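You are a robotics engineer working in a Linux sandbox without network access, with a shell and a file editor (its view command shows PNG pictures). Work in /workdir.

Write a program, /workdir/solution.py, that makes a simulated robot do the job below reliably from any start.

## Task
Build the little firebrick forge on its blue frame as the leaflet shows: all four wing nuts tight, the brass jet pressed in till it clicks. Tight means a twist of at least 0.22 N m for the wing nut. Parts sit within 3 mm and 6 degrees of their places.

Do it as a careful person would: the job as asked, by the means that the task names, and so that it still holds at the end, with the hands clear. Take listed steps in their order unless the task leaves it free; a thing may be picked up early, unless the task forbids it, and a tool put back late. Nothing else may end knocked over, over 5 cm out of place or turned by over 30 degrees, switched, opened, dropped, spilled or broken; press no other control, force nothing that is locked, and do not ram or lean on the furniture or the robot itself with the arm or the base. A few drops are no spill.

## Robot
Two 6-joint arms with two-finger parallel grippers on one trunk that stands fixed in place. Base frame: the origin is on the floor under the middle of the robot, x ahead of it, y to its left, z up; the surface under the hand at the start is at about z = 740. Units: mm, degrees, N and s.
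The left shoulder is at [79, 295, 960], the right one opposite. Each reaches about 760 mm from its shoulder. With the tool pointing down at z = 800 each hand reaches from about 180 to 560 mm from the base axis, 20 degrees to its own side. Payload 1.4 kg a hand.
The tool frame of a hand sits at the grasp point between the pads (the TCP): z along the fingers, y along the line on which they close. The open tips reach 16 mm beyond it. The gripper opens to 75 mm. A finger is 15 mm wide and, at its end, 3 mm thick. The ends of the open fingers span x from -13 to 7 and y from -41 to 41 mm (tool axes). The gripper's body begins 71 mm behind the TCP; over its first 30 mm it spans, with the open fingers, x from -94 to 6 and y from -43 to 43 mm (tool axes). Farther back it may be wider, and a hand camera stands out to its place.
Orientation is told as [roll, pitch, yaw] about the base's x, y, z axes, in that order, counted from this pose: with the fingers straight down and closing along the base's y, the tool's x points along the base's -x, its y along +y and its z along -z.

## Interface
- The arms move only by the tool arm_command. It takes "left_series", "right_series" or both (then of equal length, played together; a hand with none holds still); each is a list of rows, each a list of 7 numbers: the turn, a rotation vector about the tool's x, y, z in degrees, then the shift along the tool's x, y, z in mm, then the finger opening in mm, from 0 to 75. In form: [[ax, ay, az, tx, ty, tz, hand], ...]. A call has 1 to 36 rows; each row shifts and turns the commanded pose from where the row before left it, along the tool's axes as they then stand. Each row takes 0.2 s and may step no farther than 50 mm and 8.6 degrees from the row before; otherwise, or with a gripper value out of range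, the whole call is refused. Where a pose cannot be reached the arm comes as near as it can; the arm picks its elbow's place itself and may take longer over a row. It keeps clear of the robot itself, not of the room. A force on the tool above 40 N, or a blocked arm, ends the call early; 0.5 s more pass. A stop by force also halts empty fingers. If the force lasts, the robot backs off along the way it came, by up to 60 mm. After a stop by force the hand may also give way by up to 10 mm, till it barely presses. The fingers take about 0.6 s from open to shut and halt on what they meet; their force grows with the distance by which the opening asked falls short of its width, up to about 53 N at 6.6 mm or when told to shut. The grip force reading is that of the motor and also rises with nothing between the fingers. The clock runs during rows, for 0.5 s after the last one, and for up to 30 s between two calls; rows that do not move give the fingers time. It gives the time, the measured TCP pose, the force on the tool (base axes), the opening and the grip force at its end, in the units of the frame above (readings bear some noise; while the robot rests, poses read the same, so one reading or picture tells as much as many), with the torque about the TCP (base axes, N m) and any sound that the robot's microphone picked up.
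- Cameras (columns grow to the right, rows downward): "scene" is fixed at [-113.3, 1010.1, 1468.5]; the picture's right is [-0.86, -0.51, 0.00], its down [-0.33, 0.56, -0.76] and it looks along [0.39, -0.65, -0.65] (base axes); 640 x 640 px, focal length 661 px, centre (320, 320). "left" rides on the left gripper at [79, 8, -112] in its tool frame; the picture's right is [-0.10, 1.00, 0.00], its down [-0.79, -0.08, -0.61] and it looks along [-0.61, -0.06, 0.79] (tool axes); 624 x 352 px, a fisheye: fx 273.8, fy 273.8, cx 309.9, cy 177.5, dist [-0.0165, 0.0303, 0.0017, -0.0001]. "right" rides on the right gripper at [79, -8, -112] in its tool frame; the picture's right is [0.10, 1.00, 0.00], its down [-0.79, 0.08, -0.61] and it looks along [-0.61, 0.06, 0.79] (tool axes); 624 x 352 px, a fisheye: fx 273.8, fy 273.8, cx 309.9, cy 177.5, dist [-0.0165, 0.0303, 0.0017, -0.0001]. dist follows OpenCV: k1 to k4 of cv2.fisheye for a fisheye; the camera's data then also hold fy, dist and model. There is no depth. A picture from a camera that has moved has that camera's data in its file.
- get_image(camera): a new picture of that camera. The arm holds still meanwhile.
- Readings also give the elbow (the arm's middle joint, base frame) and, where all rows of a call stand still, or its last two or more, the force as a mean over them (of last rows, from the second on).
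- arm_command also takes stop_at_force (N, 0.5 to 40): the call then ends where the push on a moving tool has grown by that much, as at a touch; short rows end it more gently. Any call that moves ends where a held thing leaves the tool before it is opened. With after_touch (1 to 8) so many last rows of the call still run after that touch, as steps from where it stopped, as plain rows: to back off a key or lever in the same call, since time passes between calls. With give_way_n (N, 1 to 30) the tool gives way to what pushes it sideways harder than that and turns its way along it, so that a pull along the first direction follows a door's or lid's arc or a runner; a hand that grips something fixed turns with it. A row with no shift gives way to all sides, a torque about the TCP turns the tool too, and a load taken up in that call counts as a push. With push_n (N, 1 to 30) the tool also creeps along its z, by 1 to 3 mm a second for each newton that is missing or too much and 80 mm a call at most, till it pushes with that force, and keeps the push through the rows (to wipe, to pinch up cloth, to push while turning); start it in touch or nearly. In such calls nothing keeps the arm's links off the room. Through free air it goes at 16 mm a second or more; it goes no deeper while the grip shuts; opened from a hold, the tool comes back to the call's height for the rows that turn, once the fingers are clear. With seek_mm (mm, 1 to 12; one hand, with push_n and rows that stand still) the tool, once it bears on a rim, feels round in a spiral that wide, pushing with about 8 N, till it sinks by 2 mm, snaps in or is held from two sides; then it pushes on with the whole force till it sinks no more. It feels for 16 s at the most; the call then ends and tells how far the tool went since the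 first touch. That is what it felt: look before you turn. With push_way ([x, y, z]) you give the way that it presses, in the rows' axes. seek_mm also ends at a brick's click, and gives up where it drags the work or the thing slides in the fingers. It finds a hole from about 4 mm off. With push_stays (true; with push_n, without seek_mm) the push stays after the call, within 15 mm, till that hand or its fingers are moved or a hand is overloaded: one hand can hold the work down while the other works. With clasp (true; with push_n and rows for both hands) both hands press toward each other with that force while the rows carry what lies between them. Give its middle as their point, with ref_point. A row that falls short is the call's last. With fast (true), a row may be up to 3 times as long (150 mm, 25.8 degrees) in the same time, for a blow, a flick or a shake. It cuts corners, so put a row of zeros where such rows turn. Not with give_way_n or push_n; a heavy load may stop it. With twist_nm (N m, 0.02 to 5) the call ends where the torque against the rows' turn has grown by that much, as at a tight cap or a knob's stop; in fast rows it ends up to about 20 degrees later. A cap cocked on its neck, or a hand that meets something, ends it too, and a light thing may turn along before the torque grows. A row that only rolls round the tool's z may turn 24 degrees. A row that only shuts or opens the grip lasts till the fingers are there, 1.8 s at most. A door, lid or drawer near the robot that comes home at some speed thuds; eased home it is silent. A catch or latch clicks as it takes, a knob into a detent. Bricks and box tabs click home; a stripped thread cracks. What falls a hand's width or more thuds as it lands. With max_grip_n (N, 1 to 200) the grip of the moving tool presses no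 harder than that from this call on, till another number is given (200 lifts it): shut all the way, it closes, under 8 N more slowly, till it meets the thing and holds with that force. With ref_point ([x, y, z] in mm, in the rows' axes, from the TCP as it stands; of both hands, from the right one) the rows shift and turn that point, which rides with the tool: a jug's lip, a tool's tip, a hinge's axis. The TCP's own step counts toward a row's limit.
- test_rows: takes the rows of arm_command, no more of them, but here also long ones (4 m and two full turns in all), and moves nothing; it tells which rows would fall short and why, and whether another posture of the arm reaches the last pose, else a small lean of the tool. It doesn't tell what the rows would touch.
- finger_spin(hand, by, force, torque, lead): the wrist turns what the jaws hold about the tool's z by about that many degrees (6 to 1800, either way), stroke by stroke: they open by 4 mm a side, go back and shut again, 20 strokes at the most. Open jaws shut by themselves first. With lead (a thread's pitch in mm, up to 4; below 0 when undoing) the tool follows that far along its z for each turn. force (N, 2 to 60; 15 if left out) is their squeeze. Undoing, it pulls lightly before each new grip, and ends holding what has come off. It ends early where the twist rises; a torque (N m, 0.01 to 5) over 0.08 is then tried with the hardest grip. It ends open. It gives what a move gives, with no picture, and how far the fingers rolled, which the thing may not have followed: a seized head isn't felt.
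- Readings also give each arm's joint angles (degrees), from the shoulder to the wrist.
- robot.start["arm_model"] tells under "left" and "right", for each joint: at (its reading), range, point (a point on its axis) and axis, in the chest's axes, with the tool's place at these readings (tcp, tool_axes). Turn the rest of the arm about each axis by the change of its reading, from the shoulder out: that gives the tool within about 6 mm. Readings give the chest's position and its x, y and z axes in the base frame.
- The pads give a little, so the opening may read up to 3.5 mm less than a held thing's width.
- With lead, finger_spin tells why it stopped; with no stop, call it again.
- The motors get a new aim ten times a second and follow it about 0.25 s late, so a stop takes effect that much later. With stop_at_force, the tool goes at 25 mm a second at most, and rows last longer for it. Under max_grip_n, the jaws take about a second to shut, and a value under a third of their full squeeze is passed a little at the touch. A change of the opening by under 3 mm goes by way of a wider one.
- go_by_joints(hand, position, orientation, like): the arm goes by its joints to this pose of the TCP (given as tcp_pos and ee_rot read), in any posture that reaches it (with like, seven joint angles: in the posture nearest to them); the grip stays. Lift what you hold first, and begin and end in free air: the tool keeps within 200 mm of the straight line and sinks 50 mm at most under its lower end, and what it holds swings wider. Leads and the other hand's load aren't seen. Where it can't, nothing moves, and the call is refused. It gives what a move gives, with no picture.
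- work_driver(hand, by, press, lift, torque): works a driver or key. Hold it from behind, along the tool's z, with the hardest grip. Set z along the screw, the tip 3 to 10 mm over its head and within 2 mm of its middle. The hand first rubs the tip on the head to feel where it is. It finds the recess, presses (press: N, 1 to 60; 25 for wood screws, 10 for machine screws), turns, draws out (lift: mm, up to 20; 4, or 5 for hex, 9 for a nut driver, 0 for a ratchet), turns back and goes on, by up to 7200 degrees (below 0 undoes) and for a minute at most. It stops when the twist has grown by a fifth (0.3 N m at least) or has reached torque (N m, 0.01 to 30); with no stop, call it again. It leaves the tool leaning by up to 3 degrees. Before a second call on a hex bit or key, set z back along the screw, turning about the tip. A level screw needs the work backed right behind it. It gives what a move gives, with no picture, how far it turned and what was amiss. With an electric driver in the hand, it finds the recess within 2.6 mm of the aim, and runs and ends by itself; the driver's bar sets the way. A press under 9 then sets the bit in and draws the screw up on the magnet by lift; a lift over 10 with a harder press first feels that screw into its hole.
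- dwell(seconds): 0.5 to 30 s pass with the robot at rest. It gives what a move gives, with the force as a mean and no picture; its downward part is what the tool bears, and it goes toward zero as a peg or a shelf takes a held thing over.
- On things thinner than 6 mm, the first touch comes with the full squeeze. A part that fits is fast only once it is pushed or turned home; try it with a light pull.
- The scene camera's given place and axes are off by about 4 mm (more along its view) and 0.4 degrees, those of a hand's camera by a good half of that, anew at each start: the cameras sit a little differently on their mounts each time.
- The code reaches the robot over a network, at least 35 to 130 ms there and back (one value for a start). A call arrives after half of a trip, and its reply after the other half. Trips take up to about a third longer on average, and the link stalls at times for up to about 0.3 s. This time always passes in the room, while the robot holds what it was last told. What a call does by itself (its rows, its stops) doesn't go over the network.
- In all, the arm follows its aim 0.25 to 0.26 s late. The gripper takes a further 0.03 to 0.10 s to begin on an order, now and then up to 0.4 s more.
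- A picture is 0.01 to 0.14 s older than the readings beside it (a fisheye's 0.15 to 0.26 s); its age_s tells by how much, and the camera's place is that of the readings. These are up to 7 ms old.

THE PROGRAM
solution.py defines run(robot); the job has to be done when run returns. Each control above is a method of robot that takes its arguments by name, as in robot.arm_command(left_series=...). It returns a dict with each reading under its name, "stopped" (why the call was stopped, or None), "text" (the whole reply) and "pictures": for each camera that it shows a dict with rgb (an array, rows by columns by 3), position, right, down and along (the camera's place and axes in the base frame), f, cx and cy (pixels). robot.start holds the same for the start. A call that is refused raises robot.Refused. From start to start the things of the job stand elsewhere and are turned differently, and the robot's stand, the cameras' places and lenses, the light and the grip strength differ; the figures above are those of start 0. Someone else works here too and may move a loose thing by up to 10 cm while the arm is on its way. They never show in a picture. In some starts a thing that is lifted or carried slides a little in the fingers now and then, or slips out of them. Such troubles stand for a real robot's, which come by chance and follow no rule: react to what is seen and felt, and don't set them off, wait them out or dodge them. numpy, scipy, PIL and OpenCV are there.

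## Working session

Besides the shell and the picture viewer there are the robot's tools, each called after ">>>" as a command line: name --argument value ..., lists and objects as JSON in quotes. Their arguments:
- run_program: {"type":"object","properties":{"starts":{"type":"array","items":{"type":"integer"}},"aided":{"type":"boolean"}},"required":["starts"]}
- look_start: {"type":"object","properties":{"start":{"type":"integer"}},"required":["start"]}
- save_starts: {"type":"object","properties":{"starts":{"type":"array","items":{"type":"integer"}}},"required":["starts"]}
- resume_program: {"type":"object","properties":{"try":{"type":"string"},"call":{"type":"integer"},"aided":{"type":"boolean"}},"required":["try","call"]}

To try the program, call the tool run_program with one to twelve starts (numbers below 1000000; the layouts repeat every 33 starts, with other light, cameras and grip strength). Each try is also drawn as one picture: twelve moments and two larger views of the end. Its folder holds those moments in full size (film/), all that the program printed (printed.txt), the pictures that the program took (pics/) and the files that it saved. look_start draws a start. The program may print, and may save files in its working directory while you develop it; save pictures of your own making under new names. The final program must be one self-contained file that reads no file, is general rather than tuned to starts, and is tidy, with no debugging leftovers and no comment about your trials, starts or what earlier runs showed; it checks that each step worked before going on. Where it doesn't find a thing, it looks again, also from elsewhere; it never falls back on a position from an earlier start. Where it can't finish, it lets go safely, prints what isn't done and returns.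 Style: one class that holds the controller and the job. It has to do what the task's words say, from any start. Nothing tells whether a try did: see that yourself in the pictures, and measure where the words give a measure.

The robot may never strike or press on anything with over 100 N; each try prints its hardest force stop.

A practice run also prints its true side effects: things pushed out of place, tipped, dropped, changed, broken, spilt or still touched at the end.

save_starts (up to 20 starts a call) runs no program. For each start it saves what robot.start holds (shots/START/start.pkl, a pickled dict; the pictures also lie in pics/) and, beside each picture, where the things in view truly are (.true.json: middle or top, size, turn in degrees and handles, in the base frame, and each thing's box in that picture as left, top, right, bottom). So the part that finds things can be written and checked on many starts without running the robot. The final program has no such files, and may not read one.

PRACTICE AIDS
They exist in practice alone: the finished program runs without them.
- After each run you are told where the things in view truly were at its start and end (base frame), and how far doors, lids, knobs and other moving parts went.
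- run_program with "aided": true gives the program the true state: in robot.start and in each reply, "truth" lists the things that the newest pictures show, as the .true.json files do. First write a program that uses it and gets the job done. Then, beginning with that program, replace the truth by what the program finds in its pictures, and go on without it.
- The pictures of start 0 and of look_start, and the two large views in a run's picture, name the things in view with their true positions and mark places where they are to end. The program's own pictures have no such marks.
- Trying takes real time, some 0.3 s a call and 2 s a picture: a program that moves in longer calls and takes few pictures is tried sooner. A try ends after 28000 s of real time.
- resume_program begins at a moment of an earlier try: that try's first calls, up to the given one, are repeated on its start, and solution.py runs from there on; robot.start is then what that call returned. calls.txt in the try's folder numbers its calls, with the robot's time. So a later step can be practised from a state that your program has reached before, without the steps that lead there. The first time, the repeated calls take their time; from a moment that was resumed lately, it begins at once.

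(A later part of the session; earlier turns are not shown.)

```bash
cd /workdir && cat src/h_plan.py src/i_handle.py
```

```text
    # ------------------------------------------------------------ choosing holds

    def merits(self, arm, tools, way, opening, obstacles, least=1.5, leeway=1.):
        """How good each tool pose is to come down to by this way; -inf if it won't do."""
        stack = way[:, None] @ tools
        q, spare = self.posture(arm, stack)
        spare, room = spare.min(0), np.full(len(tools), 9.)
        for poses in stack:
            live = (spare > leeway) & (room > least)
            if live.any():
                room[live] = np.minimum(room[live], self.clearance(arm, poses[live], opening,
                                                                   obstacles, far=9.))
        merit = (room + .3 * np.minimum(spare, 12)
                 - (q[0, :, 4] / 35) ** 2 - (q[0, :, 5] / 110) ** 2)
        return np.where((spare > leeway) & (room > least), merit, -np.inf)

    def options(self, arm, kind, pose, way, slack, but=(), wanted=True, more=()):
        """For each hold of a part at this pose, the merit and the tool pose of the best heading."""
        hold = HOLDS[kind]
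        tools = (pose @ hold.headings)[:, None] @ hold.poses
        wanted = np.broadcast_to(wanted, tools.shape[:2])
        merit = np.full(tools.shape[:2], -np.inf)
        merit[wanted] = self.merits(arm, tools[wanted], way, hold.width + slack,
                                    [*self.obstacles(arm, but, partner=False), *more])
        return merit.max(0), tools[merit.argmax(0), np.arange(len(hold.poses))]

    def pickups(self, arm, thing, wanted=True, but=(), more=()):
        return self.options(arm, thing.kind, self.where(thing), HOLDS[thing.kind].way, 14,
                            [thing, *but], wanted, more)

    def askew(self, arm, thing, but=()):
        """Like pickups, for a far brick that the closing fingers have to turn their way."""
        hold, form, pose = HOLDS[thing.kind], SHAPES[thing.kind], self.where(thing)
        tips = apply(hold.poses, FINGERTIP[None])[:, 0]
        obstacles = self.obstacles(arm, [thing, *but], partner=False)
        angles = np.tile([10, 20, 28, 35, 42, -10, -20, -28, -35, -42], 2)[:, None]
        turned = (pose @ turn('z', np.repeat([0, 180], 10)[:, None]) @ shift(*tips.T)
                  @ turn('z', angles) @ shift(*-tips.T))
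        tools = turned @ hold.poses
        merit = self.merits(arm, tools.reshape(-1, 4, 4), hold.way, 75, obstacles + [(form, pose)])
        live = np.flatnonzero(merit > -np.inf)
        for other in obstacles[2:]:
            merit[live[gaps(form, turned.reshape(-1, 4, 4)[live], *other, 3.) < 2]] -= 50
        merit = merit.reshape(len(angles), -1) - np.abs(angles) / 5
        return merit.max(0), tools[merit.argmax(0), np.arange(len(tips))]

    def free_spots(self, thing, arms, reserved):
        """Free poses on the table for a thing, those that suit these arms best first."""
        form = SHAPES[thing.kind]
        x, y, yaw = np.mgrid[self.table.front + 30:640:25, -520:600:25,
                             0:form.period or 1:30].reshape(3, -1)
        poses = shift(x, y, TABLE_Z) @ turn('z', yaw)
        cost = norm(poses[:, :2, 3] - self.where(thing)[:2, 3]) / 250
        for arm in arms:
            out = poses[:, :2, 3] - arm.base[:2]
            radial = np.abs((unit(out) * poses[:, :2, 0]).sum(1))
            cost += ((norm(out) - 350) / 90) ** 2 - radial * bool(form.period)
        cost[self.table_margin(apply(poses, form.hull[:8])).min(1) < 15] = np.inf
        cost[y < self.table.right + 100] = np.inf
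        others = [(SHAPES[t.kind], self.where(t)) for t in self.things if t is not thing]
        for other, pose in others + reserved:
            live = np.flatnonzero(cost < 12)
            room = gaps(form, poses[live], other, pose, 70.)
            cost[live] += np.where(room < 20, np.inf, (70 - room) / 70 * other.high[2] / 80)
        while cost.min() < 12:
            best = cost.argmin()
            yield poses[best]
            cost[np.hypot(x - x[best], y - y[best]) + np.abs(yaw - yaw[best]) < 45] = np.inf

    def choose_site(self):
        """Where to build so that both hands reach: the pose, and the things that are in the way."""
        start = self.where(self.frame)
        yaw = heading(start) - np.clip(wrap(heading(start), 90), -26, 26)
        farthest = 400 + 25 * np.sin(yaw * DEG) ** 2
        x, y = np.mgrid[max(self.table.front + 100, 350):farthest + 21:10, -40:81:10].reshape(2, -1)
        sites = shift(x, y, TABLE_Z) @ turn('z', yaw)
        cost = (norm(sites[:, :2, 3] - start[:2, 3]) / 300 + (y / 60) ** 4
                + (np.maximum(x - farthest + 20, 0) / 35) ** 2)
        sweeps = np.array([[start @ motion(step_between(start, site) * part)
                            for part in np.linspace(.15, 1, 7)] for site in sites])
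        blocked = {}
        for thing in self.things:
            if thing is not self.frame:
                room = gaps(FORGE, sweeps.reshape(-1, 4, 4), SHAPES[thing.kind],
                            self.where(thing), 40.).reshape(len(sites), -1)
                blocked[thing] = room.min(1) < 9
                fixed = thing.kind in ('rest', 'pipe', 'leaflet')
                cost += blocked[thing] * (100 if fixed else 1) + fixed * (40 - room[:, -1]) / 20
        best = cost.argmin()
        return sweeps[best], [thing for thing in blocked if blocked[thing][best]]

    def stud_holds(self, site):
        """For each hand a tool pose, in the frame's axes, on one of two opposite studs."""
        hold, start, found = HOLDS['stud'], self.where(self.frame), {}
        for arm, stud in itertools.product(self.arms, STUDS):
            tools = ((shift(*stud) @ hold.headings)[:, None] @ hold.poses).reshape(-1, 4, 4)
            merit = np.tile(hold.merits, len(hold.headings))
            for pose in (start, site):
                obstacles = self.obstacles(arm, [self.frame], False) + [(SHAPES['frame'], pose)]
                merit = merit + self.merits(arm, pose @ tools, hold.way, 36, obstacles)
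            found[arm, stud] = merit.max(), tools[merit.argmax()]
        pairs = [{arm: found[arm, (arm.side * x, arm.side * y)] for arm in self.arms}
                 for x, y in STUDS if apply(site, np.array([x, y, 0]))[1] > site[1, 3]]
        best = max(pairs, key=lambda pair: sum(merit for merit, _ in pair.values()))
        if min(merit for merit, _ in best.values()) == -np.inf:
            raise Setback('the frame is out of reach')
        return {arm: tool for arm, (_, tool) in best.items()}

    # ------------------------------------------------------------ picking up and putting down

    def check_grip(self, arm):
        thing = arm.held
        if arm.opening < HOLDS[thing.kind].width - 5:
            arm.held, arm.burden = None, 0.
            self.attach(thing, None)
            thing.misses = 9
            raise Setback(f'the {thing.kind} is not in the hand')

    def pick(self, arm, thing, tool, opening):
        """Takes a thing, with the hand at the tool pose, and lifts it."""
        hold = HOLDS[thing.kind]
        grasp = inverse(self.where(thing)) @ tool
        self.trace('PICK', thing.kind, arm.hand, tool[:3, 3], 'tilt %.0f' % (180 - lean(tool)), apply(grasp, FINGERTIP), self.posture(arm, tool)[0])
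        arm.grip = arm.opening = min(opening, 75)
        self.reach(arm, shift(z=hold.rise) @ tool)
        if not self.observe(arm, thing) or norm((self.where(thing) @ grasp - tool)[:3, 3]) > 10:
            thing.misses += 2
            raise Setback(f'the {thing.kind} is not where it was')
        self.settle(arm, shift(z=hold.rise - 4) @ self.where(thing) @ grasp, 2.5, height=6, twist=3)
        self.glide(arm, shift(z=1) @ self.where(thing) @ grasp)
        if SHAPES[thing.kind].radius < 50 or thing.kind == 'bar':
            self.observe(arm, thing, SHOVE / 9)
        self.settle(arm, self.where(thing) @ grasp, 1 + SHAPES[thing.kind].radius / 50)
        self.grip(arm, 0)
        self.attach(thing, arm)
        self.square_up(thing)
        arm.held = thing
        self.trace('  grip', arm.opening)
        self.check_grip(arm)
        self.glide(arm, shift(z=hold.rise) @ arm.tool)
        self.inspect(arm, SLIP / 4)

    def square_up(self, thing):
        """Allows for the closing fingers having centred a thing and turned it their way."""
        pose, pad = thing.pose, shift(*FINGERTIP)
        spin = np.cross(pose[:3, 2], pose[:3, 2] * (1, 0, 1))
        if thing.kind != 'nut' and SHAPES[thing.kind].period:
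            spin = np.arcsin(np.cross(pose[:3, 1], EY)) * np.sign(pose[1, 1])
        pose = pad @ motion(np.r_[0, 0, 0, spin]) @ inverse(pad) @ pose
        thing.pose = shift(y=-apply(pose, SHAPES[thing.kind].centre)[1]) @ pose

    def inspect(self, arm, doubt=SLIP / 16):
        """Checks that the hand still holds its thing, and sees how."""
        self.check_grip(arm)
        before = arm.held.pose
        seen = self.observe(arm, arm.held, doubt)
        d = step_between(before, arm.held.pose)
        self.trace('  inhand', d[:3], d[3:] / DEG)
        return seen

    def aligned(self, thing, target):
        """The target pose, turned as the thing's symmetry allows to be nearest to the thing."""
        yaw = heading(inverse(target) @ self.where(thing))
        if thing.kind == 'nut' or not SHAPES[thing.kind].period:
            return target @ turn('z', yaw)
        return target @ turn('z', yaw - wrap(yaw, 180))

    def misfit(self, thing, target):
        """How far a thing is off the target, in mm and degrees, in the target's axes."""
        goal = self.aligned(thing, target)
        step = step_between(goal, self.where(thing)).reshape(2, 3) @ (inverse(target) @ goal)[:3, :3].T
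        return step[0], step[1] / DEG

    def tool_for(self, arm, target, up=0.):
        return shift(z=up) @ self.aligned(arm.held, target) @ inverse(arm.held.pose)

    def bring(self, arm, target, way):
        """Carries the held thing to the top of a way that leads down to the target."""
        hold = HOLDS[arm.held.kind]
        headings = HOLDS['stud'].headings if arm.held.kind == 'nut' else hold.headings
        tools = target @ headings @ inverse(arm.held.pose)
        merit = self.merits(arm, tools, way, hold.width + 4, self.obstacles(arm, (), False), -1.5, -1)
        if merit.max() == -np.inf:
            raise Setback(f'the {arm.held.kind} sits badly in the hand')
        self.trace('BRING', target[:3, 3], merit.max(), self.posture(arm, tools[merit.argmax()])[0])
        self.reach(arm, way[-1] @ tools[merit.argmax()])
        self.inspect(arm, SLIP / 4)

    def hover(self, arm, target, up, within, height=1.3):
        """Holds the thing that far above the target."""
        goal, form = self.tool_for(arm, target, up), SHAPES[arm.held.kind]
        if norm(step_between(arm.tool, goal) * (1, 1, 1, 100, 100, 100)) > 7:
            self.glide(arm, goal)
        self.settle(arm, goal, within, arm.held.pose[:3, 3], height, within / form.high[0] / DEG)

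    def sink(self, arm, target, heights, force):
        """Takes the thing to these heights above the target in turn, and presses it down."""
        poses = [arm.tool] + [self.tool_for(arm, target, up) for up in heights]
        rows = [row for start, goal in zip(poses, poses[1:])
                for row in self.straight_rows(arm, goal, 9., start=start)]
        foot = self.where(arm.held)[:3, 3]
        press = joint_torques(arm.base, arm.q, foot, -force * EZ) / STIFFNESS
        self.play({arm: [*rows, rows[-1] + press / 2, rows[-1] + press]})
        self.inspect(arm)

    def release(self, arm, slack, parent=None):
        """Lets the held thing go where it stands and draws the hand up."""
        thing, hold = arm.held, HOLDS[arm.held.kind]
        self.play({arm: [arm.q + arm.lag / 2, arm.q]})
        self.attach(thing, parent)
        arm.held = None
        self.grip(arm, arm.opening + slack)
        self.glide(arm, shift(z=hold.rise) @ arm.tool, 10.)
        return self.observe(arm, thing, spread(1.5, 1, 1.5, 1.5))

    def set_down(self, arm, spot):
        thing = arm.held
        self.bring(arm, spot, course(25 * EZ))
        self.hover(arm, spot, 4, 3, 2.5)
        self.sink(arm, spot, [-1.5], 1.5)
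        self.release(arm, 14)
        self.level(thing, TABLE_Z)

    def level(self, thing, z):
        """Takes in that a thing stands flat at this height, unless it is seen not to."""
        pose = self.where(thing)
        if lean(pose) < 5 and abs(pose[2, 3] - z) < 3:
            step = step_between(pose, shift(*pose[:2, 3], z) @ turn('z', heading(pose)))
            information = np.diag([0, 0, 25, 1e5, 1e5, 0])
            self.unsettle(thing, spread(.1, .3, .5, 0))
            self.learn(self.gain(thing), information, information @ step)

    def park(self, thing, wanted=None, sweep=()):
        """Moves a thing to a free spot, if it can; wanted tells each arm's holds to be allowed."""
        hold = HOLDS[thing.kind]
        reserved = [(FORGE, pose) for pose in (self.where(self.frame), *sweep)]
        wanted = wanted or dict.fromkeys(self.arms, hold.merits > -2)
        for search, opening in ((self.pickups, hold.width + 14), (self.askew, 75)):
            found = {arm: search(arm, thing) for arm in self.arms}
            for arm in sorted(self.arms, key=lambda arm: -(found[arm][0] + hold.merits).max()):
                merit, tools = found[arm]
                if merit.max() == -np.inf:
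                    continue
                taker = arm if wanted[arm].any() else self.other(arm)
                for spot in itertools.islice(self.free_spots(thing, {arm, taker}, reserved), 24):
                    total = merit + hold.merits + self.options(
                        arm, thing.kind, spot, hold.way, 14, [thing], merit > -np.inf)[0]
                    if total.max() > -np.inf and -np.inf < self.options(
                            taker, thing.kind, spot, hold.way, 20, [thing], wanted[taker],
                            reserved[-1:])[0].max():
                        self.trace('PARK', thing.kind, spot[:2, 3], total.max())
                        self.pick(arm, thing, tools[total.argmax()], opening)
                        self.set_down(arm, spot)
                        return True
        return False

    def loose(self, *kinds):
        """The parts, of these kinds or of all, that are not built in."""
        return [thing for thing in self.of_kind(*kinds or HOLDS) if thing not in self.built]

    def plan_fetch(self, kind, target, way, but=()):
        """The best merit, arm, part and tool pose for a place, and the holds that suit the place."""
        hold, plans, wanted = HOLDS[kind], [(-np.inf, None, None, None)], {}
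        for arm in self.arms:
            there = self.options(arm, kind, target, way, 4, but)[0] + hold.merits
            wanted[arm] = there > -np.inf
            for thing in self.loose(kind):
                merit, tools = self.pickups(arm, thing, wanted[arm], but)
                merit += there + self.whim * self.dice.normal(size=len(merit))
                plans.append((merit.max(), arm, thing, tools[merit.argmax()]))
        return *max(plans, key=lambda plan: plan[0]), wanted

    def make_way(self, kind, target, way, wanted):
        """Moves a part that cannot be fetched as it lies, or else a thing that hinders that."""
        parts = sorted(self.loose(kind), key=lambda thing: self.where(thing)[0, 3])
        if np.any([*wanted.values()]) and any(self.park(part, wanted) for part in parts):
            return True
        spots = np.array([target, *map(self.where, parts)])[:, :2, 3]
        others = sorted(self.loose(), key=lambda thing: norm(
            self.where(thing)[:2, 3] - spots).min() - SHAPES[thing.kind].radius / 2)
        for hindrances in [[other] for other in others[:6]] + [others[:3], others[:5]]:
            if (self.plan_fetch(kind, target, way, hindrances)[0] > -np.inf or any(
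                    self.askew(arm, part, hindrances)[0].max() > self.askew(arm, part)[0].max() + 99
                    for arm in self.arms for part in parts)):
                if any(self.park(other, sweep=[self.where(other), self.where(self.frame)])
                       for other in hindrances):
                    return True
        return False

    def fetch(self, kind, target, way):
        """Gets a loose part of this kind into a hand that can put it at the target."""
        for _ in range(5):
            merit, arm, thing, tool, wanted = self.plan_fetch(kind, target, way)
            self.trace('FETCH', kind, merit, [int(wanted[arm].sum()) for arm in self.arms])
            if merit > -np.inf:
                self.pick(arm, thing, tool, HOLDS[kind].width + 14)
                return arm
            if not self.make_way(kind, target, way, wanted):
                break
        raise Setback(f'no way to bring a {kind} to its place')
```

```bash
cd /workdir && cat src/j_job.py dev/harness.py dev/mk.py dev/x_tw.py dev/ed.py dev/lg.sh
```

```text
    # ------------------------------------------------------------ the job

    def cramped(self, site):
        """The parts that would be hard to get at once the forge stands at this site."""
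        return [thing for thing in self.loose()
                if norm(self.where(thing)[:2, 3] - site[:2, 3]) < 270
                and all(self.pickups(arm, thing, but=self.things, more=[(FORGE, site)])[0].max()
                        == -np.inf for arm in self.arms)]

    def prepare_site(self):
        """Clears a site that both hands reach, and takes the frame there."""
        sweep, in_the_way = self.choose_site()
        self.trace('SITE', sweep[-1][:2, 3], heading(sweep[-1]), [t.kind for t in in_the_way])
        off, spin = self.misfit(self.frame, sweep[-1])
        if norm(off) > 15 or abs(spin[2]) > 12:
            waiting = sorted({*in_the_way, *self.cramped(sweep[-1])},
                             key=lambda thing: (-SHAPES[thing.kind].high[2], thing.slots[0]))
            for _ in range(2):
                waiting = [thing for thing in waiting if not self.park(thing, sweep=sweep[::3])]
            if not set(waiting) & set(in_the_way):
                self.move_frame(sweep[-1])
        for thing in self.cramped(self.where(self.frame)):
            self.park(thing)

    def move_frame(self, site):
        """Carries the frame to the site by two opposite studs."""
        tools, rise = self.stud_holds(site), shift(z=HOLDS['stud'].rise)
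        self.checkpoint('frame')
        for arm, go in zip(self.arms, (self.reach, lambda arm, goal: self.travel({arm: goal}))):
            arm.grip = arm.opening = 36
            go(arm, rise @ self.where(self.frame) @ tools[arm])
            if not self.observe(arm, self.frame, SHOVE / 9):
                raise Setback('the frame is not where it was')
        self.carry(tools, self.where(self.frame), 0)
        for arm in self.arms:
            self.settle(arm, self.where(self.frame) @ tools[arm], 1.5, height=3, twist=3)
            arm.grip = 0
        self.play({arm: [arm.q + arm.lag] for arm in self.arms})
        self.trace('  grip', [arm.opening for arm in self.arms])
        goal = self.where(self.frame)
        if min(arm.opening for arm in self.arms) > 4:
            for goal, up, share in ((goal, 14, .5), (site, 14, .5), (site, -2, .4), (site, 0, 0)):
                self.carry(tools, shift(z=up) @ goal, share)
        for arm in self.arms:
            arm.grip = 36
        self.play({arm: [arm.q] * 3 for arm in self.arms})
        self.carry(tools, rise @ goal, 0)
        self.put(self.frame, goal, spread(5, .05, .03, 3))
        if not all([self.observe(arm, self.frame, None) for arm in self.arms]):
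            self.frame.misses = 9
            raise Setback('the frame did not get to its place')
        self.trace('  frame off', *self.misfit(self.frame, goal))

    def carry(self, tools, pose, share):
        """Moves both hands to their holds on the frame at this pose, bearing a share of it."""
        count = max(len(line(arm.tool, pose @ tools[arm], 12.)) for arm in self.arms) + 3
        for arm in self.arms:
            arm.burden = share * SHAPES['frame'].weight
        self.play({arm: self.straight_rows(arm, pose @ tools[arm], 30., count) for arm in self.arms})
        self.trace('  carry', *[(arm.tool - pose @ tools[arm])[:3, 3] for arm in self.arms], [arm.opening for arm in self.arms])

    def target(self, place, offset=(0, 0, 0)):
        """Where the part of a place is to be set down, shifted in the frame's axes."""
        pose = self.where(self.frame) @ shift(*offset) @ shift(y=place.gap) @ place.pose
        for below in self.of_kind(RESTS_ON.get(place.kind)):
            pose[:3, 3] = apply(self.where(below), SHAPES[below.kind].high * EZ) - place.depth * EZ
        return pose

    def seat(self, arm, place):
        """Lowers the held part onto its place, aiming anew for as long as it lands beside it."""
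        trim, yaw, half = np.zeros(2), 0., SHAPES[place.kind].high[0]
        for attempt in range(24):
            probe = bool(place.depth) * .3 * attempt ** .5 * turn('z', 137.5 * attempt)[:2, 0]
            target = self.target(place) @ shift(*(trim + probe)) @ turn('z', yaw)
            self.sink(arm, target, [place.depth + 6, place.depth - 3], 1.5)
            off, spin = self.misfit(arm.held, self.target(place))
            self.trace('  peck', trim + probe, '->', off, spin, self.strain(arm))
            trim = np.clip(trim - .6 * (off[:2] - probe), -6, 6)
            yaw = np.clip(yaw - .6 * spin[2], -2, 2)
            if 1.5 < off[2] < place.depth - 2:
                self.sink(arm, self.target(place), [-2], 3)
                off, spin = self.misfit(arm.held, self.target(place))
                self.trace('  sunk', off, spin, self.strain(arm))
                if place.kind in RESTS_ON:
                    return
            slack = np.array([1.2 + bool(place.depth), 2.5 if place.gap else 1.2]) + attempt / 12
            if (off[2] + half * abs(spin[1]) * DEG < 4.5 and all(np.abs(off[:2]) < slack)
                    and abs(spin[2]) * DEG * half < slack[0]):
                return
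        raise Setback(f'the {place.kind} does not go into its place')

    def push_home(self, arm, place):
        """Pushes the last brick, and those in its way, home with the back of a finger."""
        hold, thing, side = HOLDS['push'], self.built[-1], np.sign(place.gap)
        row = sorted(self.row(place), key=lambda brick: -side * brick.pose[1, 3])

        def still_to_go():
            return side * (thing.pose[1, 3] - place.pose[1, 3])

        inward = -side * self.where(self.frame)[:3, 1]
        back = -inward * (still_to_go() + 7)
        way = course(back, back + hold.rise * EZ)
        end = self.target(place, (0, side * 33 - place.gap, 0))
        plans = [(arm, *self.options(arm, 'push', end, way, 0, row)) for arm in (arm, self.other(arm))]
        arm, merit, tools = max(plans, key=lambda plan: (plan[1] + hold.merits).max() + 4 * (plan[0] is arm))
        if merit.max() == -np.inf:
            raise Setback('no room to push the brick home')
        tool, arm.grip = tools[(merit + hold.merits).argmax()], 0
        self.reach(arm, way[-1] @ tool)
        self.observe(arm, thing, SHOVE / 9)
        self.glide(arm, shift(*back) @ tool)
        self.settle(arm, shift(*back) @ tool, 2.5, height=2, twist=1)
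        rows, force = self.straight_rows(arm, shift(*-inward) @ tool, 6.), 0.
        per_newton = joint_torques(arm.base, arm.q, tool[:3, 3], inward) / STIFFNESS
        give = inward @ arm.tool[:3, :3] @ jacobian(arm.base, arm.q)[:3] @ per_newton
        for _ in range(12):
            self.play({arm: rows + force * per_newton})
            reached = side * apply(inverse(self.where(self.frame)), arm.tool[:3, 3])[1] + 22
            for brick in row:
                reached = min(reached - 55, side * brick.pose[1, 3])
                self.unsettle(brick, SHOVE / 9)
                brick.pose = shift(y=side * reached - brick.pose[1, 3]) @ brick.pose
            self.observe(arm, thing, None)
            self.trace('  pushed', force, give, thing.pose[:3, 3], heading(thing.pose), (arm.tool - tool)[:3, 3])
            force, rows = force + (still_to_go() + .2) / give, rows[-1:]
            if still_to_go() < .8 or force > 3 * len(row):
                break
        self.glide(arm, shift(*-8 * inward) @ tool, 6.)
        self.glide(arm, shift(z=hold.rise) @ arm.tool)
        self.observe(arm, thing, SHOVE / 9)
        self.trace('  row', *[brick.pose[:3, 3] for brick in row])

    def row(self, place):
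        """The bricks that lie in the layer of a place, the farthest from it first."""
        return sorted((brick for brick in self.built if abs(brick.pose[2, 3] - place.pose[2, 3]) < 5),
                      key=lambda brick: -abs(brick.pose[1, 3] - place.pose[1, 3]))

    def fit(self, place):
        last_of_row = place.gap and place not in PLACES[:2]
        if place.gap and self.row(place):
            beside = self.row(place)[-1].pose[1, 3] + np.sign(place.gap) * 55 - place.pose[1, 3]
            place = Record(**{**vars(place), 'gap': place.gap + beside})
        way = course(*place.entry @ self.where(self.frame)[:3, :3].T)
        arm = self.fetch(place.kind, self.target(place), way)
        thing = arm.held
        self.bring(arm, self.target(place), way)
        self.checkpoint('held ' + place.kind)
        for corner in place.entry[::-1] if len(place.entry) > 1 else ():
            self.hover(arm, self.target(place, corner), 0, 2.5, 4)
        self.seat(arm, place)
        self.release(arm, 4.5, self.frame)
        self.level(thing, TABLE_Z + place.pose[2, 3])
        self.built.append(thing)
        if last_of_row:
            self.push_home(arm, place)
        self.trace('DONE', place.kind, *self.misfit(thing, self.where(self.frame) @ place.pose))


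# ================= development harness
import pickle, time, traceback, sys
np.set_printoptions(precision=1, suppress=True, linewidth=200)
class Wrap:
    def __init__(s, robot, n=0):
        s.r, s.n, s.start, s.Refused, s.t = robot, n, robot.start, robot.Refused, 0
        s.log = open('log.txt', 'w'); s.truth = {}
    def __getattr__(s, name):
        def call(**kw):
            s.n += 1
            r = getattr(s.r, name)(**kw)
            s.t = r.get('time', s.t)
            if r.get('truth'): s.truth = r['truth']
            extra = {k: v for k, v in r.items() if not k.startswith(('left_', 'right_', 'left joints', 'right joints', 'chest', 'time', 'text', 'truth', 'pictures', 'taken', 'stopped', 'age'))}
            if extra: print(f'[{s.n} {s.t:.0f}]', name, extra, file=s.log, flush=True)
            return r
        return call
class Pk(pickle.Pickler):
    def persistent_id(s, o):
        if o is Record: return 'R'
        for k, f in enumerate(FORMS):
            if o is f: return k
class Un(pickle.Unpickler):
    def persistent_load(s, k): return Record if k == 'R' else FORMS[k]
FORMS = [PALM, CAMERA_ARM, *FINGERS.values(), *ARM_LINKS]
KIND = {'forge frame':'frame','flat firebrick':'flat','bored firebrick':'bored','long firebrick':'long','short firebrick':'short','clamp bar':'bar','burner nozzle':'nozzle','burner pipe':'pipe','air bell':'bell','wing nut':'nut','burner rest':'rest'}
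class Dev(ForgeBuilder):
    def trace(s, *w):
        print(f'[{s.robot.n} {s.robot.t:.0f}]', *['%.2f' % x if isinstance(x, float) else x for x in w], file=s.robot.log, flush=True)
    def checkpoint(s, name):
        s.trace('CHECKPOINT', name)
        d = {k: v for k, v in s.__dict__.items() if k != 'robot'}
        if name != 'survey': d['views'] = []
        Pk(open(f'ck_{s.robot.n}.pkl', 'wb')).dump(d)
    def play(s, orders, **k):
        r = ForgeBuilder.play(s, orders, **k)
        with open('moves.pkl', 'ab') as f:
            for a in orders: pickle.dump((s.robot.n, a.hand, a.q, a.lag, s.load_torques(a, a.q), s.reply[a.hand + '_ft_force'], s.reply[a.hand + '_torque'], a.opening, a.held and a.held.kind, a.base, a.tool), f)
        return r
    def look(s, arm):
        v = ForgeBuilder.look(s, arm); v.n = s.robot.n
        return v
    def sight_all(s, view, *a, **k):
        r = ForgeBuilder.sight_all(s, view, *a, **k)
        s.place_view(view)
        with open('seen.pkl', 'ab') as f:
            pickle.dump((view.n, view.arm.hand, view.camera, view.arm.tool, view.arm.opening, [(t.kind, s.where(t)) for t in s.things], view.arm.q, view.arm.lag, view.arm.errors), f)
        return r
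def begin(robot, resume=None):
    if resume:
        import glob
        n = resume[1]; b = Dev.__new__(Dev); b.__dict__ = Un(open(f'/workdir/runs/{resume[0]}/ck_{n}.pkl', 'rb')).load(); b.robot = Wrap(robot, n)
        return b
    return Dev(Wrap(robot))
# usage: mk.py script.py  -> solution.py = src + harness + script
import sys,glob
s=''.join(open(f).read() for f in sorted(glob.glob('/workdir/src/*.py')))+open('/workdir/dev/harness.py').read()+open(sys.argv[1]).read()
compile(s,'solution.py','exec'); open('/workdir/solution.py','w').write(s)
def nutlook(b,arm,nut,p):
    view=b.look(arm); b.things.remove(nut); b.sight_all(view); b.things.append(nut)
    before=b.remember(); res=[]
    for yaw in range(0,180,20):
        b.put(nut,shift(*p.pose[:2,3],nut.pose[2,3])@turn('z',yaw),spread(.4,1.5,.5,10),b.frame)
        f=b.sight(view,nut)
        res.append((f.met if f else 0,wrap(heading(nut.pose),180),nut.pose[2,3],f and f.count,b.remember())); b.recall(before)
    res.sort(key=lambda r:-r[0]); b.recall(res[0][-1]); b.sight_all(view)
    b.trace('nut',*['%.2f %.0f %.1f %s|'%r[:4] for r in res[:2]])

def arc(b,arm,c,tool,a0,a1,swing,force=0):
    poses=shift(*c)@turn('z',np.linspace(a0,a1,int(abs(a1-a0)/6)+2))@tool
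    path,spare=b.posture(arm,poses)
    orders=np.array([b.order(arm,q)+joint_torques(arm.base,q,c,-force*EZ)/STIFFNESS for q in path])
    orders+=.8*np.clip(3*np.gradient(path,axis=0),-FRICTION,FRICTION)
    return eased(orders,50,2,swing)
def torque(b,arm,c):
    J=adjoint(inverse(shift(*c))@arm.tool)@jacobian(arm.base,arm.q)
    dq=np.linalg.solve(J,[0,0,0,0,0,-DEG])
    return float(dq@(b.strain(arm)*STIFFNESS)), float(-b.strain(arm)[5]*STIFFNESS[5]/-arm.tool[2,2]), b.reply[arm.hand+'_torque'][2]
# tiny editing helper
def rep(f, a, b, n=1):
    f = '/workdir/src/' + f if '/' not in f else f
    s = open(f).read()
    assert s.count(a) == n, (f, s.count(a), a[:70])
    open(f, 'w').write(s.replace(a, b))
def between(f, a, z, b):
    f = '/workdir/src/' + f if '/' not in f else f
    s = open(f).read()
    assert s.count(a) == 1, (f, s.count(a), a[:70])
    i = s.index(a); j = s.index(z, i + 1) if z else len(s)
    open(f, 'w').write(s[:i] + b + s[j:])
# lg.sh RUN [from-pattern] : condensed log
grep -v -e candidate -e confirm -e ' see ' /workdir/runs/$1/log.txt | sed -n "/${2:-.}/,\$p" | sed -e 's/  */ /g; s/\[ /[/g; s/ \]/]/g; s/-0\. /0 /g; s/\. / /g; s/\.\]/]/g' | cut -c1-200
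```

```bash
cd /workdir && cat dev/sim.py dev/sims.sh dev/x_a.py dev/x_b.py dev/ov.py; ls runs | tail -30; du -sh runs; df -h . | tail -1; ls runs/029*/ runs/031*/
```

```text
# kinematic dry run of the planning: sim.py 'range(33)' [seed]
import sys; sys.path.insert(0,'/workdir/dev')
from lib import *
import json,traceback,collections
def layout(s):
    L=[]
    for f in glob.glob(f'/workdir/shots/{s}/**/*.true.json',recursive=True):
        d=json.load(open(f)); d=d if isinstance(d,list) else d['things']
        for t in d:
            k=KIND.get(t['name'],'jet' if 'jet' in t['name'] else None)
            if k is None: continue
            T=truepose(t) if k!='jet' else shift(*t['centre'][:2],740)
            if not any(k==a and norm(T[:2,3]-B[:2,3])<5 for a,B in L): L.append((k,T))
    return L
class Sim(ForgeBuilder):
    def __init__(s,n,seed=0):
        st=pickle.load(open(f'/workdir/shots/{n}/start.pkl','rb')); ForgeBuilder.__init__(s,Record(start=st,Refused=KeyboardInterrupt))
        rng=np.random.default_rng(n+100*seed); s.log=[]; s.nrows=0
        for a in s.arms: a.errors=a.errors+ERROR_CAUSES@rng.normal(size=30); s.refresh(a)
        for k,T in layout(n): s.add_thing(k,T,spread(.4,.05,.03,.4))
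        s.frame=s.of_kind('frame')[0]
        pts=np.vstack([apply(t.pose,SHAPES[t.kind].hull) for t in s.things])
        front=max(175,min(285,pts[:,0].min()-22)); right=min(-495,pts[:,1].min()-100)
        s.table=Record(front=front,back=front+710,right=right,left=right+1310)
        s.add_thing('leaflet',shift(pts[pts[:,1]>100,0].max()+35,330,740),spread(1,1,1,1))
        if not s.of_kind('rest'): p=s.of_kind('pipe')[0].pose; s.add_thing('rest',p@shift(30,0,-14),spread(1,1,1,1))
        for k in COUNTS:
            while len(s.of_kind(k))<COUNTS[k]:
                T=shift(rng.uniform(front+40,pts[:,0].max()),rng.uniform(right+110,s.frame.pose[1,3]-110),740)@turn('z',rng.uniform(0,180))
                if min(gaps(SHAPES[k],T[None],SHAPES[t.kind],t.pose,50.)[0] for t in s.things)>30 and norm(T[:2,3]-(60,-300))<610: s.add_thing(k,T,spread(.4,.05,.03,.4))
    def trace(s,*w):
        s.log.append(' '.join('%.1f'%x if isinstance(x,float) else str(x) for x in w))
    def play(s,orders,**k):
        for a,rows in orders.items():
            if rows[-1] is a.q: rows=[a.q+a.lag]
            a.aim=forward(a.base,rows[-1]); q=np.array(rows[-1]); a.q=q+s.load_torques(a,q)/STIFFNESS; a.lag=q-a.q
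            a.opening=max(a.grip,HOLDS[a.held.kind].width if a.held else 0); s.refresh(a)
        s.nrows+=max(len(r) for r in orders.values())+3
        return True
    def goto(s,a,T):
        q=s.order(a,s.posture(a,T)[0]); s.play({a:[q]})
    def settle(s,a,goal,*x,**k): s.goto(a,goal)
    def observe(s,*a,**k): return True
    def check_grip(s,a): a.opening=HOLDS[a.held.kind].width
    def sink(s,a,target,h,f): s.straight_rows(a,s.tool_for(a,target,h[-1])); s.goto(a,s.tool_for(a,target,0))
    def seat(s,a,p): s.goto(a,s.tool_for(a,s.target(p)))
    def carry(s,*a):
        ForgeBuilder.carry(s,*a)
    def move_frame(s,site):
        p=s.play
        def play(o,**k):
            r=p(o,**k)
            for a in o: a.opening=max(a.opening,7)
            return r
        s.play=play
        try: ForgeBuilder.move_frame(s,site)
        finally: del s.play
if __name__=='__main__':
  for n in eval(sys.argv[1]):
    t0=time.time(); b=Sim(n,int(sys.argv[2]) if len(sys.argv)>2 else 0); msg='ok'
    try:
        b.prepare_site()
        for p in PLACES: b.fit(p)
    except Setback as e: msg=f'{e} @{[f.name for f in traceback.extract_tb(e.__traceback__)][1:]} '+[l for l in b.log if l[0]!=' '][-1][:70]
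    print(n,b.frame.pose[:2,3].round(),round(heading(b.frame.pose)),len(b.built),msg,'parks',[l.split()[1] for l in b.log if l.startswith('PARK')],'%.0fs'%(time.time()-t0),flush=True)
    if os.environ.get('V'): print('\n'.join(l for l in b.log if l[0]!=' '))
cd /workdir; (timeout 560 python dev/sim.py "list($1)[::2]" $2 > tmp/o1.txt 2>&1 & timeout 560 python dev/sim.py "list($1)[1::2]" $2 > tmp/o2.txt 2>&1; wait); cat tmp/o1.txt tmp/o2.txt | sort -n | tr -d "'" | cut -c1-230
def run(robot):
    b=begin(robot); b.survey(); b.checkpoint('survey')
    try:
        b.prepare_site()
        for p in PLACES[:11]:
            b.checkpoint(p.kind); b.fit(p)
        b.checkpoint('end')
    except Exception as e:
        traceback.print_exc(limit=-2,file=b.robot.log); b.robot.log.flush()
        print('setback',e,len(b.built))
def rel(b,arm):
    bell=b.of_kind('bell')[0]; v=b.look(arm); b.sight_all(v,bell,spread(3,.5,2,0))
    D=inverse(b.aligned(bell,np.eye(4)))@b.where(bell); B=b.where(bell); J=b.where(arm.held or b.of_kind('jet')[0])
    return 'bell',apply(B,50*EZ),B[:2,2]/DEG,'jet',apply(J,12*EZ)-apply(B,50*EZ),(J[:2,2]-B[:2,2])/DEG
def run(robot):
    b=begin(robot,('035_start9',497)); arm=b.arms[1]
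    try:
        T=shift(-1,-1,5)@arm.tool; jet=arm.held; c=b.where(jet)[:3,3]
        b.play({arm:[arm.q+arm.lag/2,arm.q]}); b.attach(jet,b.frame); arm.held=None; b.grip(arm,28); b.trace(*rel(b,arm))
        b.trace([t for t in b.robot.truth if 'jet' in t['name'] or 'bell' in t['name']])
        b.glide(arm,T); b.settle(arm,T,1.); b.grip(arm,0); b.attach(jet,arm); arm.held=jet; b.inspect(arm); b.checkpoint('regrip')
        for f,x,y in [(1,0,0),(2,0,0),(3,0,0),(4,0,0),(5,0,0),(6,0,0),(7,0,0),(8,0,0),(10,0,0),(12,0,0),(4,0,0),(4,-4,-4),(4,-8,-8),(4,0,0),(4,4,-4),(4,8,-8),(8,0,0),(0,0,0),(-2,0,0),(-4,0,0),(0,0,0)]:
            q=b.posture(arm,shift(x,y,0)@T)[0]
            b.play({arm:[b.order(arm,q)+f*joint_torques(arm.base,arm.q,c,-EZ)/STIFFNESS]})
            b.trace('f',f,x,y,arm.tool[:3,3],[l for l in b.reply['text'].split('\n') if 'heard' in l],*rel(b,arm),[t['foot_top_z'][0] for t in b.robot.truth if 'jet' in t['name'] or 'bell' in t['name']])
    except Exception as e:
        traceback.print_exc(limit=-2,file=b.robot.log); b.robot.log.flush()
# ov.py RUN SCALE COLS call... : overlays of what the filter believed -> tmp/m.png ; CROP=x0,y0,x1,y1 (in the turned picture)
import sys; sys.path.insert(0,'/workdir/dev')
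from lib import *
import json
def load(f):
    out=[]; h=open(f,'rb')
    while True:
        try: out.append(pickle.load(h))
        except EOFError: return out
def picfiles(run):
    calls=[int(l.split()[0].rstrip(':.')) for l in open(f'/workdir/runs/{run}/calls.txt') if 'get_image' in l]
    files=[f for f in sorted(glob.glob(f'/workdir/runs/{run}/pics/*.png')) if not os.path.basename(f).startswith('000')]
    return dict(zip(calls[::-1],files[::-1]))
def show(run,n,scale=2,raw=False):
    S=load(f'/workdir/runs/{run}/seen.pkl'); s=min(S[::-1],key=lambda s:abs(s[0]-n))
    n,hand,cam,tool,op,things=s[:6]; f=picfiles(run)[n]
    pic=json.load(open(f[:-4]+'.json')); pic['rgb']=cv2.imread(f)[:,:,::-1]
    b=ForgeBuilder.__new__(ForgeBuilder); b.things=[Record(kind=k,pose=T,parent=None) for k,T in things]
    v=Record(rgb=pic['rgb'],lens=make_lens(pic),camera=cam,robot=[(*x,1.) for x in b.hand_bodies(tool,op)])
    im=cv2.resize(v.rgb[::-1,::-1,::-1],None,fx=scale,fy=scale,interpolation=cv2.INTER_CUBIC) if raw else overlay(b,v,scale)
    if os.environ.get('CROP'):
        x0,y0,x1,y1=[int(int(x)*scale) for x in os.environ['CROP'].split(',')]; im=im[y0:y1,x0:x1]
    return im,n
if __name__=='__main__':
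    R=[show(sys.argv[1],abs(int(n)),int(sys.argv[2]),int(n)<0) for n in sys.argv[4:]]
    mont([r[0] for r in R],'/workdir/tmp/m.png',int(sys.argv[3]),1,[r[1] for r in R])
017_start2
017_start4
017_start9
018_start4
019_start2
019_start4
019_start9
020_start9
021_start9
022_start2
022_start4
022_start9
023_start2
023_start4
023_start9
024_start9
025_start9
026_start9
027_start9
028_start9
029_start9
030_start9
031_start9
032_start9
033_start9
034_start9
035_start9
036_start9
037_start9
038_start9
1.3G	runs
/dev/vda        252G  3.4G   78G   5% /
runs/029_start9/:
calls.txt
ck_387.pkl
ck_392.pkl
ck_397.pkl
ck_402.pkl
ck_407.pkl
ck_412.pkl
ck_417.pkl
ck_422.pkl
ck_427.pkl
ck_432.pkl
ck_437.pkl
ck_442.pkl
ck_447.pkl
ck_452.pkl
ck_457.pkl
ck_462.pkl
ck_467.pkl
ck_469.pkl
film
film.png
log.txt
moves.pkl
pics
printed.txt
seen.pkl
solution.py

runs/031_start9/:
calls.txt
ck_525.pkl
film
film.png
log.txt
moves.pkl
pics
printed.txt
seen.pkl
solution.py
```

View /workdir/start0/pics/000_scene.png

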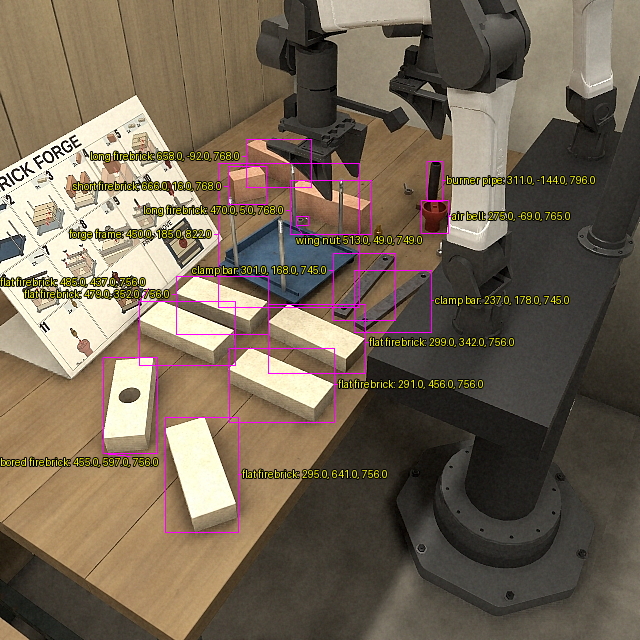

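```bash
cd /workdir && for r in 027 029 031; do echo "== $r"; sed -n '/^    return Dev(Wrap(robot))/,$p' runs/${r}_start9/solution.py | tail -n +2 | grep -v '^$' | awk '/^def run/{p=1} p'; done; sh dev/lg.sh 029_start9 | head -40
```

```text
== 027
def run(robot):
    b=begin(robot,('025_start9',354)); L,R=b.arms
    HOLDS['nut']=holds(14,32,(2,),(22,))
    try:
        b.glide(L,shift(z=30)@L.tool)
        p=min(PLACES[11:15],key=lambda p:norm(b.target(p)[:2,3]-(360,-82)))
        way=course(35*EZ)
        arm=b.fetch('nut',shift(z=11)@b.target(p),way); nut=arm.held
        b.checkpoint('picked')
        c=b.target(p)[:3,3]; bearing=np.degrees(np.arctan2(*(c-arm.base)[1::-1]))
        tool=b.target(p)@inverse(nut.pose); h=heading(tool@DOWN)
        b.reach(arm,shift(*c+35*EZ)@turn('z',bearing+70-h)@shift(*-c)@tool); b.inspect(arm,SLIP/4)
        b.checkpoint('above')
        trim=np.zeros(2)
        for k in range(6):
            b.sink(arm,b.target(p)@shift(*trim),[19,10],1.5)
            off,spin=b.misfit(nut,b.target(p)); b.trace('peck',trim,off,spin,b.strain(arm))
            trim-=.6*off[:2]
            if norm(off[:2])<.9: break
        b.checkpoint('on')
        for k in range(4):
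            twist(b,arm,b.where(nut)[:3,3],-35,3); b.inspect(arm)
            b.trace('twist',*b.misfit(nut,b.target(p)),b.strain(arm),b.reply[arm.hand+'_torque'])
        b.checkpoint('twisted')
        b.glide(arm,shift(z=8)@arm.tool); b.inspect(arm)
        b.trace('pull',*b.misfit(nut,b.target(p)),b.strain(arm),b.reply[arm.hand+'_torque'])
    except Exception as e:
        traceback.print_exc(limit=-2,file=b.robot.log); b.robot.log.flush()
== 029
def run(robot):
    b=begin(robot,('027_start9',384)); arm,R=b.arms
    try:
        p=min(PLACES[11:15],key=lambda p:norm(b.target(p)[:2,3]-(360,-82))); nut=arm.held; c=b.target(p)[:3,3]
        bearing=np.degrees(np.arctan2(*(c-arm.base)[1::-1])); tool=turn('z',bearing)@holds(14,32,(2.5,),(22,)).poses[0]
        b.attach(nut,b.frame); arm.held=None; a=-70
        for k in range(20):
            c=b.target(p)[:3,3]+max(nut.pose[2,3]-151.5,0)*EZ
            b.grip(arm,50); b.play({arm:arc(b,arm,c,tool,a,60,24)},fast=True); nutlook(b,arm,nut,p)
            b.checkpoint('open')
            b.grip(arm,0,max_grip_n=20); o=arm.opening
            ok=b.play({arm:arc(b,arm,c,tool,60,-60,8 if nut.pose[2,3]>153 else 4)},twist_nm=.15); a=wrap(heading(arm.tool@DOWN)-bearing)
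            b.trace('stroke',o,arm.opening,a,b.strain(arm),*torque(b,arm,c))
            if not ok: break
        b.checkpoint('run')
    except Exception as e:
        traceback.print_exc(limit=-2,file=b.robot.log); b.robot.log.flush()
== 031
def run(robot):
    b=begin(robot,('030_start9',500)); arm,R=b.arms
    try:
        p=min(PLACES[11:15],key=lambda p:norm(b.target(p)[:2,3]-(360,-82))); c=b.target(p)[:3,3]
        nut=min(b.of_kind('nut'),key=lambda t:norm(b.where(t)[:3,3]-c))
        bearing=np.degrees(np.arctan2(*(c-arm.base)[1::-1])); tool=turn('z',bearing)@holds(14,32,(3.5,),(22,)).poses[0]
        b.play({arm:[arm.q+arm.lag/2,arm.q]}); b.grip(arm,50); 
        b.play({arm:arc(b,arm,c,tool,-54,60,24)},fast=True); nutlook(b,arm,nut,p)
        b.grip(arm,0,max_grip_n=200); a=60
        for k in range(20):
            b.play({arm:arc(b,arm,c,tool,a,a-6,8)}); a-=6
            t=torque(b,arm,c)
            b.trace('step',a,wrap(heading(arm.tool@DOWN)-bearing),arm.opening,b.strain(arm),*t)
            if t[1]>1.9 or t[1]<-1.6: break
        b.checkpoint('tight')
        b.play({arm:[arm.q+arm.lag/2,arm.q]}); b.grip(arm,50); nutlook(b,arm,nut,p)
    except Exception as e:
        traceback.print_exc(limit=-2,file=b.robot.log); b.robot.log.flush()
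[387 550] nut 0.65 70 157.5 183| 0.65 -41 157.7 215|
[387 550] CHECKPOINT open
[389 559] stroke 14.80 14.80 -59.95 [0.3 0.4 -0.1 0.1 -0.5 -0.4] 0.31 0.08 0.05
[392 563] nut 0.68 8 157.5 225| 0.67 -89 157.4 186|
[392 563] CHECKPOINT open
[394 571] stroke 36.10 35.90 -59.95 [0.3 0.2 0.5 -0.4 -0.6 -0.4] -0.31 0.07 0.04
[397 574] nut 0.74 72 156.8 187| 0.74 73 156.8 187|
[397 574] CHECKPOINT open
[399 584] stroke 14.80 14.80 -59.75 [0.3 0.6 -0.8 0.8 -0.5 -0.6] 1.13 0.12 0.05
[402 587] nut 0.65 -44 156.9 203| 0.65 -53 156.7 191|
[402 587] CHECKPOINT open
[404 597] stroke 14.80 14.80 -59.83 [0.4 0.3 -0.3 0.3 -0.9 -0.6] 0.51 0.10 0.09
[407 601] nut 0.67 77 156.2 188| 0.64 10 156.5 227|
[407 601] CHECKPOINT open
[409 610] stroke 35.90 35.90 -59.92 [0.3 0.3 0 0 -0.9 -0.4] 0.25 0.08 0.11
[412 613] nut 0.71 70 155.8 180| 0.68 69 155.8 182|
[412 613] CHECKPOINT open
[414 622] stroke 14.80 14.80 -59.43 [0.3 0.6 -0.9 0.9 -0.9 -0.9] 1.31 0.17 0.04
[417 626] nut 0.64 -89 155.7 185| 0.64 75 155.5 189|
[417 626] CHECKPOINT open
[419 635] stroke 14.80 14.80 -60.00 [0.4 0.3 -0.3 0.2 -1.2 -0.4] 0.47 0.08 0.08
[422 639] nut 0.71 -88 155.2 197| 0.70 -87 155.2 200|
[422 639] CHECKPOINT open
[424 647] stroke 35.90 35.90 -59.66 [0.3 0.8 -0.9 0.8 -1.1 -0.7] 1.29 0.13 0.08
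[427 651] nut 0.70 70 154.8 182| 0.66 -88 154.8 188|
[427 651] CHECKPOINT open
[429 661] stroke 14.80 14.80 -59.51 [0.4 0.6 -0.6 0.6 -1.2 -0.9] 1.02 0.16 0.14
[432 664] nut 0.68 73 154.4 184| 0.66 73 154.3 182|
[432 664] CHECKPOINT open
[434 675] stroke 14.80 14.80 -59.62 [0.4 0.6 -1 0.9 -1.2 -0.8] 1.31 0.14 0.09
[437 678] nut 0.67 76 154.1 188| 0.66 76 154.0 184|
[437 678] CHECKPOINT open
[439 687] stroke 36.30 36.30 -59.75 [0.4 0.5 -0.4 0.1 -1.4 -0.6] 0.62 0.11 0.06
[442 690] nut 0.69 71 153.6 183| 0.67 73 153.4 188|
[442 690] CHECKPOINT open
[444 700] stroke 14.80 14.80 -59.96 [0.5 0.3 -0.3 0.2 -1.2 -0.5] 0.52 0.09 0.09
[447 704] nut 0.65 -50 153.7 191| 0.64 -49 153.4 190|
[447 704] CHECKPOINT open
[449 713] stroke 14.80 14.80 -59.96 [0.5 0.3 -0.1 0 -1.4 -0.5] 0.27 0.08 0.09
[452 716] nut 0.64 7 152.8 217| 0.63 -6 152.6 218|
```

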